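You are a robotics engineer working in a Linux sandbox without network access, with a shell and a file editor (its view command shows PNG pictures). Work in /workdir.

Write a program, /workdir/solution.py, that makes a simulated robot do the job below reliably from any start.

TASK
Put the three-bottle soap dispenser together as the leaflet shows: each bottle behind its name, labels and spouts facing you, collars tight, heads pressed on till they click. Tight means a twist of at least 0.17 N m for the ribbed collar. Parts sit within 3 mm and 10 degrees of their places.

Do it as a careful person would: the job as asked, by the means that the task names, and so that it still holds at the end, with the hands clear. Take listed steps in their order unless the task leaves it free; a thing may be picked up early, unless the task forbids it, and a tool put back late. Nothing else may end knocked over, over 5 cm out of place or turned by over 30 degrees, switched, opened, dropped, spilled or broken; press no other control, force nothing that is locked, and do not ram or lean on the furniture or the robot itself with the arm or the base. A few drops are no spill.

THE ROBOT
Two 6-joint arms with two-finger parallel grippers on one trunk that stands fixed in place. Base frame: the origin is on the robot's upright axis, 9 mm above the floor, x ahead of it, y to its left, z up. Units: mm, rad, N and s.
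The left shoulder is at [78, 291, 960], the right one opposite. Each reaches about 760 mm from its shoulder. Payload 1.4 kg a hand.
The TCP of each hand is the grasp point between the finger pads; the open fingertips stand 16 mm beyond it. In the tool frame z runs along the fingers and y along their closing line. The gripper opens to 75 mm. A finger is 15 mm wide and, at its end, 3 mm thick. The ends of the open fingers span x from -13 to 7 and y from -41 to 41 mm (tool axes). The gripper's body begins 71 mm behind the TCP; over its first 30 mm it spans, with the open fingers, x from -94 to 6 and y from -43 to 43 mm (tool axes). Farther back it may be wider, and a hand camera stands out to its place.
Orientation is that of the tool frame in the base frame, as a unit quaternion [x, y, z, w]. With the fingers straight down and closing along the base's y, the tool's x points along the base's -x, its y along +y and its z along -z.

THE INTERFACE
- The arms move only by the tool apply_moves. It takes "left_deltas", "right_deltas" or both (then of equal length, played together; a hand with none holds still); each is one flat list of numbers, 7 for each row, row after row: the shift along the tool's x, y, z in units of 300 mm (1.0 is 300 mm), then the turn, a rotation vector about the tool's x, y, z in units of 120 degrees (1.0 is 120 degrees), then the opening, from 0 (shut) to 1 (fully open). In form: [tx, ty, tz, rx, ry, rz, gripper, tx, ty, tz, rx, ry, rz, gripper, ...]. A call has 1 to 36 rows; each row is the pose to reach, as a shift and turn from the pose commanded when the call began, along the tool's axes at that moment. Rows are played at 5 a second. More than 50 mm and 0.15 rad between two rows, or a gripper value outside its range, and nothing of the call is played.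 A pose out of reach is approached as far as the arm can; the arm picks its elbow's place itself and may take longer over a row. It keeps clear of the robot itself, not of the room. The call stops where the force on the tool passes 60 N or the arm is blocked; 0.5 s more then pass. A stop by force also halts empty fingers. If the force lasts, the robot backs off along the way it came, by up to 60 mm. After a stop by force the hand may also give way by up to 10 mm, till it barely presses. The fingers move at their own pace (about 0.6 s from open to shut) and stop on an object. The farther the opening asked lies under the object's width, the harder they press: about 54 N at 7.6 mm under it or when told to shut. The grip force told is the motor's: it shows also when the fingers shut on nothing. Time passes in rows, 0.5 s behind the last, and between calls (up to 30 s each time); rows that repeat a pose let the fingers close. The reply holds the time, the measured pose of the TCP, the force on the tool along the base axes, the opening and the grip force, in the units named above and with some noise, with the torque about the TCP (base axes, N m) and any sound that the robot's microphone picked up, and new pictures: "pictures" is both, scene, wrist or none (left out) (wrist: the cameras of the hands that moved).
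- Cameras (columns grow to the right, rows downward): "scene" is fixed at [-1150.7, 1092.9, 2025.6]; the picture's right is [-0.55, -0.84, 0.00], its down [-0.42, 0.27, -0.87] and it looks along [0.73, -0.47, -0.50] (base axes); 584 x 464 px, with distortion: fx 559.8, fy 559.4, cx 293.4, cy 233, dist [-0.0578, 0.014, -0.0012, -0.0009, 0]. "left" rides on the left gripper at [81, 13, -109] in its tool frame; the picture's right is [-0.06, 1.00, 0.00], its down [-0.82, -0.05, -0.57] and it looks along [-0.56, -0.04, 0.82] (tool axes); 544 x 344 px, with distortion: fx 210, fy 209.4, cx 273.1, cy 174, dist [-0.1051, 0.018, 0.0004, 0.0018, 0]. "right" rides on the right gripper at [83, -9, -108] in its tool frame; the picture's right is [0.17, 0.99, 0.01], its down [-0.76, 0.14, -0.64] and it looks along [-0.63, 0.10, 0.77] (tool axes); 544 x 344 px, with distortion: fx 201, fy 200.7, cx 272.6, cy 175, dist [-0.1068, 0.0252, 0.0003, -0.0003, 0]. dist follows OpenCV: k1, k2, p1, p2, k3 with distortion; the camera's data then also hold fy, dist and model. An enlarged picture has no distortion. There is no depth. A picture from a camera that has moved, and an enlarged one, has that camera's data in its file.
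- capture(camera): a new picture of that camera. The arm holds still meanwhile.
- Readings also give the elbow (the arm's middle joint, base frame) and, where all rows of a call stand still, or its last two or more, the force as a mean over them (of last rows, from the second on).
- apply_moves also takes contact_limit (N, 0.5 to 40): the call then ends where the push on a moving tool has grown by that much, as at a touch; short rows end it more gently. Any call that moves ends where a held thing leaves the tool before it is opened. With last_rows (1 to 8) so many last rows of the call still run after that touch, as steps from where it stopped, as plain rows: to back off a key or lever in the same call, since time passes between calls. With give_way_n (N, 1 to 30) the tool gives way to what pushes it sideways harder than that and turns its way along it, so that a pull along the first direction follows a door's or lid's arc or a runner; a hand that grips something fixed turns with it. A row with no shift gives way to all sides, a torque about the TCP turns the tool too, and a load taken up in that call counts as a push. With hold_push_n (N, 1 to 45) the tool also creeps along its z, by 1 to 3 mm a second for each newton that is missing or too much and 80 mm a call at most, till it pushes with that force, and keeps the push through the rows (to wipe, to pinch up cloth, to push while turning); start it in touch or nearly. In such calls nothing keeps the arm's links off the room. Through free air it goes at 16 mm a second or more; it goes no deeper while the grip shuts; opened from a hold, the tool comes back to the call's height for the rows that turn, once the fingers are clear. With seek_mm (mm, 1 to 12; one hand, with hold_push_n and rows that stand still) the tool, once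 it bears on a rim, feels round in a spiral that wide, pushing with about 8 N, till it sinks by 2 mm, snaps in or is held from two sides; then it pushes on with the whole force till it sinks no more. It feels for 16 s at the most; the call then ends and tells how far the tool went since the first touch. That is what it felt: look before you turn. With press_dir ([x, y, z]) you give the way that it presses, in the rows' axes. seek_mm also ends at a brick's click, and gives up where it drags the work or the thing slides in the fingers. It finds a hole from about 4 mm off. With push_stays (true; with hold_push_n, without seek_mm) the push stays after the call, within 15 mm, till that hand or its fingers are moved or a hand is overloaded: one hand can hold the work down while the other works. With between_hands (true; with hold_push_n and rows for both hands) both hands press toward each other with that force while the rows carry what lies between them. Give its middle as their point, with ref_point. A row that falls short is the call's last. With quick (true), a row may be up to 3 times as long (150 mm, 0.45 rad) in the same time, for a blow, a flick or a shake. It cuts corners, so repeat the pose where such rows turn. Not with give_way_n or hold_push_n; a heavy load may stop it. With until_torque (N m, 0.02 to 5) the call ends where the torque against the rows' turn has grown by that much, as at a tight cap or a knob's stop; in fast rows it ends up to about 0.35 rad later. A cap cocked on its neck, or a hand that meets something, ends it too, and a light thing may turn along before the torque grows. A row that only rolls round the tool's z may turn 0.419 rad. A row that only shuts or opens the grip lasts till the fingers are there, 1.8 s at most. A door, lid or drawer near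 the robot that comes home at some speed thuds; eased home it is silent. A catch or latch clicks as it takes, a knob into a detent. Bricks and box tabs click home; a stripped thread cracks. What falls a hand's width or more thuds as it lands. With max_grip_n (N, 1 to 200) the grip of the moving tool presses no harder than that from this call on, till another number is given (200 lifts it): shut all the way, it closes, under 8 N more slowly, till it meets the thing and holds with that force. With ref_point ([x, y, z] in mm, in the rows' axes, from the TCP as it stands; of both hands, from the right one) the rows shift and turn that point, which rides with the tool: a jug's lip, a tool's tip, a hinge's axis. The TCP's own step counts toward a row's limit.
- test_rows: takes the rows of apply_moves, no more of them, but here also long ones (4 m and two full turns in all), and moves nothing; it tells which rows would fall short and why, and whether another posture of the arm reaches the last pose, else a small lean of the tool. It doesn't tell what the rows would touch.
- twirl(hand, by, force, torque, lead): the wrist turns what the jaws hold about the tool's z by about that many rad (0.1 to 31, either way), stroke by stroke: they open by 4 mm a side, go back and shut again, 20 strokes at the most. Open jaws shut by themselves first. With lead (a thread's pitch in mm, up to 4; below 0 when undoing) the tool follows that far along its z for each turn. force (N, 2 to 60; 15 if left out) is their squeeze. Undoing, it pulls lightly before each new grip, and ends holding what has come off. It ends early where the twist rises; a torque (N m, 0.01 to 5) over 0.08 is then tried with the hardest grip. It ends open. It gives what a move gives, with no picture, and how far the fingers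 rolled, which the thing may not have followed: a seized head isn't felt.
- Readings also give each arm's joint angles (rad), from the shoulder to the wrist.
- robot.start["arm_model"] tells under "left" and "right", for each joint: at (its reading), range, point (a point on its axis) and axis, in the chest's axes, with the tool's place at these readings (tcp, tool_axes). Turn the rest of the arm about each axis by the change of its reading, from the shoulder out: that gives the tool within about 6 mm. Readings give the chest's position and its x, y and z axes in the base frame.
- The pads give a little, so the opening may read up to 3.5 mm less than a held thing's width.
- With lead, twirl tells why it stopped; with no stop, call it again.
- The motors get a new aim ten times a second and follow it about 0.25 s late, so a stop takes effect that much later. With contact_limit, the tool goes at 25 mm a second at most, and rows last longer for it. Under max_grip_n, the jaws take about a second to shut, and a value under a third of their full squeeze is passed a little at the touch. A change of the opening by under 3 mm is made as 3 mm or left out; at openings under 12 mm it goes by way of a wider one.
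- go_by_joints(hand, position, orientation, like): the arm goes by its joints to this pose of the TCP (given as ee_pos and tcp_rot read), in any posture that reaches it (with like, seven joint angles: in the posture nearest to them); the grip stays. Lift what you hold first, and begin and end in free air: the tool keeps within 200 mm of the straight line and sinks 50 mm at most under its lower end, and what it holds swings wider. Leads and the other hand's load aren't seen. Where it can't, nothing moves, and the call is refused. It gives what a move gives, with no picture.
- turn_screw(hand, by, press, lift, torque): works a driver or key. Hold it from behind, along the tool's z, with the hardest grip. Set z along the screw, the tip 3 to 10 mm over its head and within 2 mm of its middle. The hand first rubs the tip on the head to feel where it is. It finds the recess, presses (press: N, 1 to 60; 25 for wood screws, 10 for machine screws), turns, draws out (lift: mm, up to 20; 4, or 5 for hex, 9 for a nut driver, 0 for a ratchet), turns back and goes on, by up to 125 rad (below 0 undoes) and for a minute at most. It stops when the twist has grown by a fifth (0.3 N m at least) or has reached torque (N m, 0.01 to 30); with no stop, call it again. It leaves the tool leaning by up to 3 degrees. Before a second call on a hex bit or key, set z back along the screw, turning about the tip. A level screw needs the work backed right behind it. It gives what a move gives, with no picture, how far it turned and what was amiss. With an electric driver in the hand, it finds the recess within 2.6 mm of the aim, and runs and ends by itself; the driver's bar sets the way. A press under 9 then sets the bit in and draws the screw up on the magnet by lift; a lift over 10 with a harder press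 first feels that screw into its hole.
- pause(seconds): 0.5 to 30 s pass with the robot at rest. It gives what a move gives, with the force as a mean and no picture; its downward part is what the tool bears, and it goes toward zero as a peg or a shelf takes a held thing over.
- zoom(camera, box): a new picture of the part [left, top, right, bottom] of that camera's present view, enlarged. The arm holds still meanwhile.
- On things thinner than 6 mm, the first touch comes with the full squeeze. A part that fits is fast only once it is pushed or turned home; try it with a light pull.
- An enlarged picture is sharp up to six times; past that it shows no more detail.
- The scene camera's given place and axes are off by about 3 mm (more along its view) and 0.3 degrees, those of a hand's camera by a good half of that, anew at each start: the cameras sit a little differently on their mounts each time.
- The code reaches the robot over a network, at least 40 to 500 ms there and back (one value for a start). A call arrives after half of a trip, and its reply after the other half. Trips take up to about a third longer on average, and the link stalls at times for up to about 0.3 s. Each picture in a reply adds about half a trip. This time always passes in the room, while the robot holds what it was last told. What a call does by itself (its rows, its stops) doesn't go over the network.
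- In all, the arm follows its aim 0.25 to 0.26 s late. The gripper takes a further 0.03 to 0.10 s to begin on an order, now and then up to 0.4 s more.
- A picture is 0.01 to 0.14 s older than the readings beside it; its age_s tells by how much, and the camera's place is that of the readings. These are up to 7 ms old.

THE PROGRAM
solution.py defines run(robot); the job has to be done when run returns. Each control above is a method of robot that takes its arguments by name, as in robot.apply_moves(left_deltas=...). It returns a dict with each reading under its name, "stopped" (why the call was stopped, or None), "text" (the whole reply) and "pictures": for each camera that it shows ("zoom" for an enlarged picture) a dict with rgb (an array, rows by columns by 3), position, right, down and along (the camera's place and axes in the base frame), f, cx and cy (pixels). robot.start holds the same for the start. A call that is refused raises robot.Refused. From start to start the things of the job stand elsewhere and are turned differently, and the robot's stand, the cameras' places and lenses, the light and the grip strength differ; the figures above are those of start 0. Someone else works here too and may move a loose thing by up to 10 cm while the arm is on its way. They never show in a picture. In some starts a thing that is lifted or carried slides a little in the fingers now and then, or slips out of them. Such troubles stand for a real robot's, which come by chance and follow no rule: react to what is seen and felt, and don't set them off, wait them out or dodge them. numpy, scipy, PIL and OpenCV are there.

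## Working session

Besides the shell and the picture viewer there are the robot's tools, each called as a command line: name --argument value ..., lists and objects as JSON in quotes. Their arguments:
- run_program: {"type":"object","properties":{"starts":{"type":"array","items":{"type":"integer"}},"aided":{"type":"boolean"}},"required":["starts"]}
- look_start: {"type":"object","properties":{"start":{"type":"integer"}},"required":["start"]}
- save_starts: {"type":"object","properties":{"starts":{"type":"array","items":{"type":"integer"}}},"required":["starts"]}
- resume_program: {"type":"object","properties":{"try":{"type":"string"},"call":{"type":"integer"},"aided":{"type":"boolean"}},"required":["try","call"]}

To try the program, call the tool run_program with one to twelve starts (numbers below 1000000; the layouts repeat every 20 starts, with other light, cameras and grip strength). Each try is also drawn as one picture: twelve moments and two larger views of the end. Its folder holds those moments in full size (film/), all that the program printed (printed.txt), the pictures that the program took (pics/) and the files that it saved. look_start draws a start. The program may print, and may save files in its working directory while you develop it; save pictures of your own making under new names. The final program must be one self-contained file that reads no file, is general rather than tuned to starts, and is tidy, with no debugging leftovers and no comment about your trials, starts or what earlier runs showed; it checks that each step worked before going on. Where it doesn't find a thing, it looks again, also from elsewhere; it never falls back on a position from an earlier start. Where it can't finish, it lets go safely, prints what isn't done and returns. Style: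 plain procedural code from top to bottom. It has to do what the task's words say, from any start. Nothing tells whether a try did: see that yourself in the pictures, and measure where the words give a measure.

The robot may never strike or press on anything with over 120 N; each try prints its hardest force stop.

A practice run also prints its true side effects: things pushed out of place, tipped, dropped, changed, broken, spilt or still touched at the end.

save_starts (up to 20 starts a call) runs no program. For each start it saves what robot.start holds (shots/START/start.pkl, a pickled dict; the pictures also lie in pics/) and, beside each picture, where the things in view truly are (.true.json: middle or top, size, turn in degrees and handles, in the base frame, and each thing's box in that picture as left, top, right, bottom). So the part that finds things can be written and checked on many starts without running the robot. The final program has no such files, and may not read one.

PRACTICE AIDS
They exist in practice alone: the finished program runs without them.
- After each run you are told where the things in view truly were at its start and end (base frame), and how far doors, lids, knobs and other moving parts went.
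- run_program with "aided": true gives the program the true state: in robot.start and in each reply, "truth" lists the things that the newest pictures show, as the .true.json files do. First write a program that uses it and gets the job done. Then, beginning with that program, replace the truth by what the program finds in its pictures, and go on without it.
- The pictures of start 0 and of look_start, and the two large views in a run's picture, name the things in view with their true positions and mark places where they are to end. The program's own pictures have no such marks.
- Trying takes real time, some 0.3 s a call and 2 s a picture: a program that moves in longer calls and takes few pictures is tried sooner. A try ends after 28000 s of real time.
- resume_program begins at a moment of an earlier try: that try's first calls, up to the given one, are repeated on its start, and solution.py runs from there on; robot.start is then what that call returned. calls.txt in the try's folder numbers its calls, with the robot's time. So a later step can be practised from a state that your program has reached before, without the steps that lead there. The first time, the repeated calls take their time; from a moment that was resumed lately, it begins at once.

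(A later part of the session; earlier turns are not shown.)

```bash
cd /workdir && for s in 100 111; do echo == $s; grep -E "inspect|candidate|LOST|TROUBLE|CHECK|true" runs/014_start$s/notes.txt | awk '/candidate/{print; getline; if ($0 ~ /true/) print; else print; next} !/true/{print}' | cut -c1-150 | head -75; done
```

```text
== 100
[4 0s 2c 0.1m] CHECKPOINT STEP right bottle
[6 7s 3c 0.3m] inspect left [-280.    0.   40.] [-240.06 -170.72  296.99] True
[7 7s 4c 0.3m]   candidate bottle [-290.36  -48.58    0.31    0.06    0.06   78.41] quality 0.83 0.89 [ 0.08 -0.17 -0.27]
[7 7s 4c 0.3m]       true quare body soap bottle [-288.98  -46.1    -0.24 -102.  ] tilt 0 ERR [-1.3  -2.49  0.55] -179.6
[8 7s 4c 0.3m]   candidate bottle [-362.43  -49.2     0.05    0.      0.07   60.12] quality 0.77 0.86 [-0.16  0.48 -0.86]
[8 7s 4c 0.3m]       true square shampoo bottle [-360.46  -46.64   -0.24   59.  ] tilt 0 ERR [-1.9  -2.52  0.3 ] 1.1
[9 7s 8c 0.5m]   candidate plate [-294.89  117.79   13.35    0.02   -0.12  177.63] quality 0.78 0.92 [ 0.57 -0.21  0.23]
[9 7s 8c 0.5m]       true neck plate [-292.3   119.17   11.92  177.  ] tilt 0 ERR [-2.59 -1.38  1.42] 0.6
[10 7s 8c 0.6m]   candidate stem [-206.23  -92.72    5.02   -0.86   -0.85    0.  ] quality 0.40 0.31 [ 0.25  0.14 -0.1 ]
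[11 7s 11c 0.7m]   candidate head [-253.7   -65.52   -0.04    0.      0.    -35.6 ] quality 0.37 0.30 [-0.46  0.03 -0.  ]
[13 23s 13c 0.9m] inspect right [290. -70.  40.] [ 344.64 -180.09  316.26] True
[14 23s 15c 1.1m]   candidate stem [347.55 112.09   5.02   0.4    0.06  -0.  ] quality 0.71 0.81 [ 0.48  0.12 -0.05]
[14 23s 15c 1.1m]       true pump stem [346.86 107.91   4.86   0.  ] tilt 0 ERR [0.77 3.7  0.16] 
[15 23s 15c 1.1m]   candidate collar [368.27  13.98  -0.08  -0.01   0.     0.  ] quality 0.67 0.69 [0.51 0.09 0.05]
[15 23s 15c 1.1m]       true ribbed collar [367.97  10.74   0.53 131.  ] tilt 0 ERR [ 0.3   3.24 -0.62] 
[16 23s 15c 1.1m]   candidate collar [230.12  -3.78   0.01  -0.01  -0.     0.  ] quality 0.66 0.76 [0.51 0.08 0.05]
[16 23s 15c 1.1m]       true ribbed collar [ 229.99   -6.11    0.53 -132.  ] tilt 0 ERR [ 0.13  2.33 -0.52] 
[17 23s 15c 1.1m]   candidate collar [335.5  -25.49  -0.04  -0.     0.     0.  ] quality 0.56 0.77 [0.46 0.1  0.05]
[17 23s 15c 1.1m]       true ribbed collar [334.77 -28.39   0.53 153.  ] tilt 0 ERR [ 0.73  2.9  -0.58] 
[18 23s 18c 1.3m]   candidate head [307.58 -83.67   0.15  -0.01  -0.01 -37.59] quality 0.69 0.73 [-0.3   0.13  0.01]
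[18 23s 18c 1.3m]       true pump head [306.32 -85.09   0.17 -39.  ] tilt 0 ERR [ 1.46  1.27 -0.02] 1.4
[19 23s 18c 1.4m]   candidate head [ 242.31 -104.02    0.2    -0.     -0.   -146.14] quality 0.41 0.60 [-0.26  0.12 -0.02]
[19 23s 18c 1.4m]       true pump head [ 242.01 -105.41    0.17 -163.  ] tilt 0 ERR [-2.48  0.07  0.03] 16.9
[21 35s 18c 1.5m] inspect right [290. 150.  40.] [ 399.8  -115.13  318.08] True
[22 35s 19c 1.6m]   candidate bottle [258.52 101.39  -0.16   0.    -0.    79.18] quality 0.39 0.39 [ 0.08  0.08 -0.04]
[23 35s 20c 1.6m]   candidate stem [298.97 111.43   5.05   0.42   0.28  -0.  ] quality 0.77 0.86 [ 0.73  0.1  -0.04]
[24 35s 20c 1.6m]   candidate stem [250.56 111.48   5.08   0.44   0.4   -0.  ] quality 0.74 0.81 [ 0.39  0.11 -0.08]
[24 35s 20c 1.6m]       true pump stem [251.31 108.07   4.72 166.  ] tilt 0 ERR [-0.27  2.88  0.35] 
[25 35s 23c 1.9m]   candidate head [349.98 134.81   0.06  -0.     0.    -5.7 ] quality 0.42 0.23 [ 0.03 -0.   -0.01]
[27 45s 24c 2.0m] inspect left [-280.  130.   40.] [-244.32 -154.53  318.2 ] True
[28 45s 25c 2.1m]   candidate bottle [-92.78 283.58   0.1   -0.    -0.    27.17] quality 0.40 0.26 [ 0.56  0.14 -0.17]
[29 45s 25c 2.1m]   candidate bottle [-237.11  295.98   -0.24   -0.     -0.      9.45] quality 0.36 0.27 [ 0.72  0.13 -0.1 ]
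[30 45s 28c 2.3m]   candidate head [-339.92   86.78   -0.     -0.      0.    105.57] quality 0.42 0.28 [-0.31  0.05 -0.04]
[32 54s 28c 2.4m] inspect left [-280. -110.   40.] [-248.12 -221.51  316.42] True
[33 54s 29c 2.5m]   candidate bottle [-210.42  -93.33    0.21    0.12    0.11   24.55] quality 0.86 0.90 [ 0.6   0.19 -0.15]
[33 54s 29c 2.5m]       true are conditioner bottle [-209.07  -91.83   -0.43  114.  ] tilt 0 ERR [-1.22 -1.61  0.64] 0.5
[34 54s 32c 2.6m]   candidate head [-356.21   88.38   -0.11    0.     -0.   -117.28] quality 0.36 0.24 [-0.21  0.08 -0.05]
[36 63s 32c 2.7m] inspect left [  0. -30.  30.] [ -54.96 -214.73  257.16] True
[39 70s 33c 2.9m] inspect left [-290.27  -48.59   70.31] [-123.95   -1.49  321.37] True
[42 75s 33c 2.9m] inspect left [-291.45  -49.26   70.07] [-100.44  -24.71  299.28] True
[45 82s 33c 3.1m] inspect left [-291.69  -49.26   70.15] [-389.68 -215.45  298.08] True
[48 90s 34c 3.2m] inspect left [-290.51  -47.4    70.38] [-104.29  -97.57  298.94] True
[51 97s 34c 3.3m] inspect left [-291.31  -48.64   70.65] [-469.2  -121.39  298.49] True
[80 148s 39c 4.8m] CHECKPOINT STEP middle bottle
[82 155s 39c 4.8m] inspect left [-280.    0.   40.] [-240.84 -138.37  306.47] True
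[84 163s 42c 5.1m] inspect right [290. -70.  40.] [ 361.13 -195.32  303.35] True
[86 170s 46c 5.3m] inspect right [290. 150.  40.] [ 401.4  -115.02  318.61] True
[88 177s 49c 5.5m] inspect left [-280.  130.   40.] [-243.   -155.28  317.59] True
[113 224s 55c 6.9m] CHECKPOINT STEP left bottle
[115 231s 55c 7.0m] inspect left [-280.    0.   40.] [-240.03 -138.26  305.4 ] True
[116 231s 58c 7.1m]   candidate head [-356.38   89.86    0.06   -0.     -0.   -106.09] quality 0.38 0.23 [-0.26 -0.01 -0.03]
[118 239s 58c 7.2m] inspect right [290. -70.  40.] [ 360.3  -195.44  302.79] True
[119 239s 61c 7.4m]   candidate head [356.82 129.46   0.1    0.    -0.   -21.21] quality 0.40 0.33 [-0.06  0.05 -0.  ]
[121 246s 62c 7.4m] inspect right [290. 150.  40.] [ 401.45 -115.    319.15] True
[123 254s 65c 7.6m] inspect left [-280.  130.   40.] [-242.45 -155.01  318.28] True
[147 296s 71c 9.0m] CHECKPOINT STEP middle plate
[149 303s 71c 9.1m] inspect left [-280.    0.   40.] [-240.12 -137.32  305.65] True
[150 303s 74c 9.2m]   candidate head [-339.91   85.89    0.07    0.      0.     89.31] quality 0.38 0.34 [-0.27  0.09 -0.01]
[152 311s 75c 9.3m] inspect right [290. -70.  40.] [ 358.29 -196.02  303.19] True
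[153 311s 78c 9.4m]   candidate head [356.93 129.41  -0.02  -0.    -0.   -21.85] quality 0.45 0.30 [-0.07  0.03 -0.01]
[155 318s 78c 9.5m] inspect right [290. 150.  40.] [ 400.79 -116.18  317.92] True
[157 326s 81c 9.7m] inspect left [-280.  130.   40.] [-243.75 -154.56  317.58] True
[158 326s 85c 9.8m]   candidate head [-170.84  288.13   -0.09   -0.      0.   -160.88] quality 0.38 0.20 [ 0.36  0.1  -0.18]
[166 345s 86c 10.2m] TROUBLE the plate isn't gripped
[169 349s 86c 10.3m] CHECKPOINT STEP middle plate
[171 354s 86c 10.4m] inspect left [-280.    0.   40.] [-242.16 -138.28  303.82] True
[172 354s 89c 10.5m]   candidate head [-356.56   86.99    0.13    0.      0.    -91.2 ] quality 0.36 0.32 [-0.13  0.   -0.05]
[173 354s 89c 10.5m]   candidate head [-213.99   85.52    0.05   -0.      0.     88.38] quality 0.36 0.29 [-0.49  0.01  0.03]
[175 362s 89c 10.6m] inspect right [290. -70.  40.] [ 360.93 -195.33  303.24] True
[176 362s 92c 10.7m]   candidate head [356.84 128.88   0.24   0.    -0.   -21.72] quality 0.40 0.34 [-0.1   0.07  0.02]
[178 369s 93c 10.8m] inspect right [290. 150.  40.] [ 400.31 -115.47  318.64] True
[180 377s 96c 11.0m] inspect left [-280.  130.   40.] [-242.96 -154.72  317.89] True
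[181 377s 99c 11.1m]   candidate head [-170.85  287.74   -0.12   -0.      0.   -160.35] quality 0.37 0.23 [ 0.35  0.06 -0.16]
[189 397s 101c 11.5m] TROUBLE the plate isn't gripped
[192 401s 101c 11.6m] CHECKPOINT STEP middle plate
== 111
[4 0s 2c 0.1m] CHECKPOINT STEP right bottle
[6 7s 4c 0.3m] inspect left [-280.    0.   40.] [-240.3  -164.8   291.64] True
[7 7s 4c 0.4m]   candidate bottle [-390.41  -64.96    0.34    0.01   -0.01   74.71] quality 0.88 0.93 [-0.21  0.43 -0.58]
[7 7s 4c 0.4m]       true square shampoo bottle [-390.84  -65.74   -0.51  165.  ] tilt 0 ERR [0.42 0.77 0.85] -0.3
[8 7s 4c 0.4m]   candidate bottle [-285.76  -84.19    0.3     0.07    0.04   58.31] quality 0.85 0.88 [ 0.63  0.14 -0.09]
[8 7s 4c 0.4m]       true are conditioner bottle [-286.74  -85.51   -0.51  -32.  ] tilt 0 ERR [1.05 1.28 0.81] 90.3
[9 7s 5c 0.4m]   candidate bottle [-198.83  -89.81    0.32    0.03    0.03   48.76] quality 0.73 0.83 [ 0.09 -0.14 -0.23]
[9 7s 5c 0.4m]       true quare body soap bottle [-199.08  -90.17   -0.51  -41.  ] tilt 0 ERR [0.29 0.34 0.83] 89.8
[10 7s 8c 0.7m]   candidate plate [-290.15  118.37   13.23    0.02   -0.07  175.  ] quality 0.78 0.93 [ 0.58 -0.09  0.17]
[10 7s 8c 0.7m]       true neck plate [-290.88  118.15   11.6    -5.  ] tilt 0 ERR [0.73 0.22 1.63] -180.0
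[12 22s 13c 1.2m] inspect right [290. -70.  40.] [ 349.72 -170.43  316.39] True
[13 22s 14c 1.2m]   candidate stem [251.11 112.14   5.01   0.74   0.26  -0.  ] quality 0.63 0.74 [ 0.43  0.16 -0.04]
[13 22s 14c 1.2m]       true pump stem [251.79 110.91   5.07 -36.  ] tilt 0 ERR [-0.37  0.34 -0.07] 
[14 22s 14c 1.3m]   candidate collar [241.32 -12.65  -0.02  -0.01  -0.     0.  ] quality 0.76 0.80 [0.62 0.09 0.06]
[14 22s 14c 1.3m]       true ribbed collar [241.83 -12.26  -0.72   9.  ] tilt 0 ERR [-0.51 -0.38  0.71] 
[15 22s 15c 1.3m]   candidate collar [295.89 -22.75  -0.04  -0.    -0.    -0.  ] quality 0.74 0.82 [0.56 0.09 0.07]
[15 22s 15c 1.3m]       true ribbed collar [297.48 -22.51  -0.72  -7.  ] tilt 0 ERR [-1.6  -0.24  0.69] 
[16 22s 15c 1.3m]   candidate collar [384.61 -35.31   0.04  -0.     0.    -0.  ] quality 0.58 0.85 [0.63 0.09 0.06]
[16 22s 15c 1.3m]       true ribbed collar [386.14 -34.33  -0.72 -69.  ] tilt 0 ERR [-1.53 -0.98  0.76] 
[17 22s 18c 1.5m]   candidate head [ 321.07 -124.05   -0.12    0.01   -0.01  178.84] quality 0.80 0.87 [-0.58  0.19  0.04]
[17 22s 18c 1.5m]       true pump head [ 322.77 -123.54   -0.1   179.  ] tilt 0 ERR [-1.66 -0.52 -0.01] -0.2
[18 22s 18c 1.5m]   candidate head [243.58 -76.85   0.     0.     0.   -62.41] quality 0.64 0.81 [-0.49  0.16  0.05]
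[18 22s 18c 1.5m]       true pump head [244.41 -77.14  -0.1  -62.  ] tilt 0 ERR [-0.86  0.36  0.11] -0.4
[20 33s 18c 1.6m] inspect right [290. 150.  40.] [345.49 -70.5  309.46] True
[21 33s 19c 1.6m]   candidate stem [299.17 111.31   4.94   0.54   0.28  -0.  ] quality 0.75 0.85 [ 0.78  0.12 -0.  ]
[21 33s 19c 1.6m]       true pump stem [299.71 110.8    4.92  52.  ] tilt 0 ERR [-0.21 -0.14  0.02] 
[22 33s 19c 1.6m]   candidate stem [347.33 111.29   4.91   0.54   0.17   0.  ] quality 0.67 0.84 [ 0.78  0.12 -0.01]
[22 33s 19c 1.6m]       true pump stem [ 348.15  110.91    4.92 -177.  ] tilt 0 ERR [-0.62 -0.27 -0.02] 
[24 42s 22c 1.9m] inspect left [-280.  130.   40.] [-244.66 -156.63  318.83] True
[27 54s 26c 2.1m] inspect left [  0. -30.  30.] [ -51.54 -214.36  258.78] True
[30 60s 26c 2.2m] inspect left [-198.79  -89.84   70.32] [-160.69 -375.59  349.23] True
[57 107s 30c 3.8m] CHECKPOINT STEP middle bottle
[59 114s 30c 3.8m] inspect left [-280.    0.   40.] [-256.87 -167.83  290.59] True
[60 114s 32c 3.9m]   candidate head [-357.49   90.46    0.15    0.      0.    -90.72] quality 0.36 0.26 [-0.26  0.08 -0.08]
[62 121s 33c 4.0m] inspect right [290. -70.  40.] [ 342.97 -140.86  327.54] True
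[64 128s 36c 4.2m] inspect right [290. 150.  40.] [348.96 -69.1  309.53] True
[65 128s 39c 4.5m]   candidate head [104.38 340.19   0.     0.     0.   -34.9 ] quality 0.38 0.24 [ 0.13  0.21 -0.13]
[67 136s 39c 4.5m] inspect left [-280.  130.   40.] [-243.11 -154.22  318.38] True
[94 186s 46c 6.1m] CHECKPOINT STEP left bottle
[96 192s 46c 6.1m] inspect left [-280.    0.   40.] [-255.38 -168.11  290.  ] True
[98 200s 49c 6.3m] inspect right [290. -70.  40.] [ 342.1  -140.15  327.49] True
[100 207s 52c 6.6m] inspect right [290. 150.  40.] [348.5  -68.92 307.97] True
[102 214s 56c 6.8m] inspect left [-280.  130.   40.] [-244.14 -154.66  317.69] True
[103 214s 59c 6.9m]   candidate head [-356.77   90.94    0.1     0.      0.    -74.32] quality 0.36 0.21 [-0.26  0.04 -0.05]
[105 223s 60c 7.0m] inspect left [-390.41  -64.97   70.34] [-555.81 -227.16  255.16] True
[134 280s 65c 8.8m] CHECKPOINT STEP middle plate
[136 287s 65c 8.9m] inspect left [-280.    0.   40.] [-255.5  -167.82  290.24] True
[137 287s 68c 9.0m]   candidate head [-357.11   90.56    0.22   -0.     -0.   -115.83] quality 0.36 0.21 [-0.19  0.   -0.04]
[139 295s 69c 9.1m] inspect right [290. -70.  40.] [ 340.99 -142.51  327.91] True
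[141 303s 72c 9.3m] inspect right [290. 150.  40.] [348.95 -69.16 308.46] True
[143 310s 75c 9.5m] inspect left [-280.  130.   40.] [-242.77 -154.59  318.29] True
[151 330s 80c 9.9m] TROUBLE the plate isn't gripped
[154 334s 80c 10.0m] CHECKPOINT STEP middle plate
[156 338s 80c 10.0m] inspect left [-280.    0.   40.] [-257.44 -166.22  286.23] True
[157 338s 83c 10.2m]   candidate head [-124.21  202.82    0.24   -0.      0.     62.02] quality 0.37 0.20 [ 0.5   0.15 -0.04]
[158 338s 83c 10.2m]   candidate head [-356.85   91.11    0.23    0.      0.   -115.6 ] quality 0.36 0.19 [-0.16  0.01 -0.14]
[160 347s 84c 10.3m] inspect right [290. -70.  40.] [ 344.03 -139.66  326.73] True
[162 354s 87c 10.5m] inspect right [290. 150.  40.] [348.57 -67.74 307.5 ] True
[163 354s 91c 10.6m]   candidate head [200.22 251.44   0.23  -0.     0.    77.65] quality 0.40 0.18 [ 0.63  0.19 -0.05]
[165 362s 91c 10.7m] inspect left [-280.  130.   40.] [-242.6  -156.43  320.97] True
[166 362s 94c 10.8m]   candidate head [ -75.18  292.07    0.09   -0.      0.   -159.51] quality 0.44 0.31 [ 0.16  0.24 -0.11]
[167 362s 94c 10.8m]   candidate head [-73.89 332.25  -0.1   -0.     0.    -6.83] quality 0.37 0.30 [ 0.23  0.15 -0.03]
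[175 382s 96c 11.1m] TROUBLE the plate isn't gripped
[178 386s 96c 11.2m] CHECKPOINT STEP middle plate
[180 390s 96c 11.3m] inspect left [-280.    0.   40.] [-257.26 -168.67  288.24] True
[181 390s 99c 11.4m]   candidate head [-343.53   87.82   -0.14    0.      0.     84.86] quality 0.38 0.22 [-0.19  0.02 -0.09]
[183 398s 99c 11.4m] inspect right [290. -70.  40.] [ 343.02 -140.47  326.66] True
[185 406s 102c 11.6m] inspect right [290. 150.  40.] [348.04 -69.02 306.93] True
[187 413s 106c 11.8m] inspect left [-280.  130.   40.] [-243.63 -153.91  318.19] True
[195 433s 111c 12.2m] TROUBLE the plate isn't gripped
[198 437s 111c 12.3m] CHECKPOINT STEP middle plate
[200 441s 111c 12.4m] inspect left [-280.    0.   40.] [-256.66 -166.91  288.09] True
[201 441s 114c 12.5m]   candidate head [-343.64   88.46   -0.08    0.      0.     84.55] quality 0.37 0.22 [-0.14  0.03 -0.08]
[202 441s 114c 12.5m]   candidate head [-357.35   89.37    0.04   -0.      0.    -74.21] quality 0.36 0.15 [-0.18  0.02 -0.05]
[204 450s 115c 12.6m] inspect right [290. -70.  40.] [ 342.6  -139.49  327.17] True
```

```bash
cd /workdir && for s in runs/014_*; do echo == $s; grep -E "signs|CHECK|PLAN bottle" $s/notes.txt | sed -n '1,/plate/p' | sed -E 's/^\[[^]]*\] +//; s/CHECKPOINT STEP/\n/; s/(PLAN bottle \w+) cost ([0-9.]+) lean (\S+) (\w+).*/P(\4)/; s/signs //' | tr '\n' ' ' | tr -s ' '; echo; done
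```

```text
== runs/014_start100
 right bottle [ 0 0 -2 -1] [ 0 0 -2 -3] [ 0 0 -4 -3] [ 0 0 -4 -5] [ 2 -5 -5 0] P(True) [ 8 -6 -5 0] middle bottle P(True) [ 9 -1 -4 -2] left bottle P(True) [ 9 -2 0 -2] middle plate 
== runs/014_start101
 right bottle [ 0 0 -1 -1] [ 0 -1 -2 -1] P(False) P(True) [ 6 -1 -2 -2] middle bottle P(True) [ 9 -1 0 -4] left bottle [ 0 -1 -2 -1] P(False) P(True) [ 6 -2 -2 -2] middle plate 
== runs/014_start102
 right bottle [ 0 0 -1 -1] [ 0 -1 -2 -1] P(False) P(True) [ 6 -2 -2 -2] middle bottle [ 3 -2 -1 0] P(True) [ 9 -3 -1 0] left bottle P(True) [ 9 -1 -1 0] middle plate 
== runs/014_start103
 right bottle [ 0 0 -1 -2] [ 3 0 -1 -4] P(True) [ 9 -1 -1 -5] middle bottle P(True) [ 9 -5 0 0] left bottle P(True) [12 -1 -1 -4] middle plate 
== runs/014_start105
 right bottle [ 6 -1 0 -1] P(True) [12 -2 0 -1] middle bottle P(True) [12 -2 0 0] left bottle P(True) [ 3 -2 -4 -2] middle plate 
== runs/014_start106
 right bottle [ 0 0 -2 -2] [ 0 0 -3 -2] [ 6 -3 -2 0] P(True) [12 -4 -2 0] middle bottle [ 6 -2 0 0] P(True) [12 -3 0 0] left bottle P(True) [18 -4 0 0] middle plate 
== runs/014_start108
 right bottle P(True) [ 9 -1 0 0] middle bottle [ 0 0 -3 -1] [ 0 0 -3 -3] [ 0 0 -5 -3] [ 0 0 -5 -5] [ 0 0 -7 -5] P(True) [ 3 -7 -6 -1] middle bottle P(False) P(True) [ 9 -8 -6 -1] left bottle P(True) [ 9 -8 -2 0] middle plate 
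== runs/014_start109
 right bottle [ 3 0 0 -1] P(True) [ 9 -1 0 -1] middle bottle middle bottle P(True) [ 9 -2 0 0] left bottle P(True) [18 -1 0 -1] middle plate 
== runs/014_start111
 right bottle [ 3 -1 0 0] P(True) [ 9 -2 0 0] middle bottle P(True) [ 9 -2 0 0] left bottle [ 0 -1 -2 -3] P(True) [ 3 -2 -2 -4] middle plate 
== runs/014_start112
 right bottle [ 3 0 0 -3] P(True) [ 9 -1 0 -4] middle bottle P(True) [12 -1 0 -2] left bottle P(True) [ 9 -1 0 -2] middle plate 
== runs/014_start114
 right bottle [ 3 -2 -2 0] P(False) P(True) [ 9 -3 -2 -1] middle bottle P(True) [ 9 -1 0 -1] left bottle [ 0 -1 -3 -1] P(True) [ 3 -2 -3 -2] middle plate 
== runs/014_start117
 right bottle [ 0 0 -1 -1] [ 0 -1 -2 -1] P(True) [ 3 -2 -2 -2] middle bottle P(True) [ 9 -1 0 0] left bottle [ 0 -2 -2 -1] P(True) [ 3 -4 -2 -1] middle plate 
```

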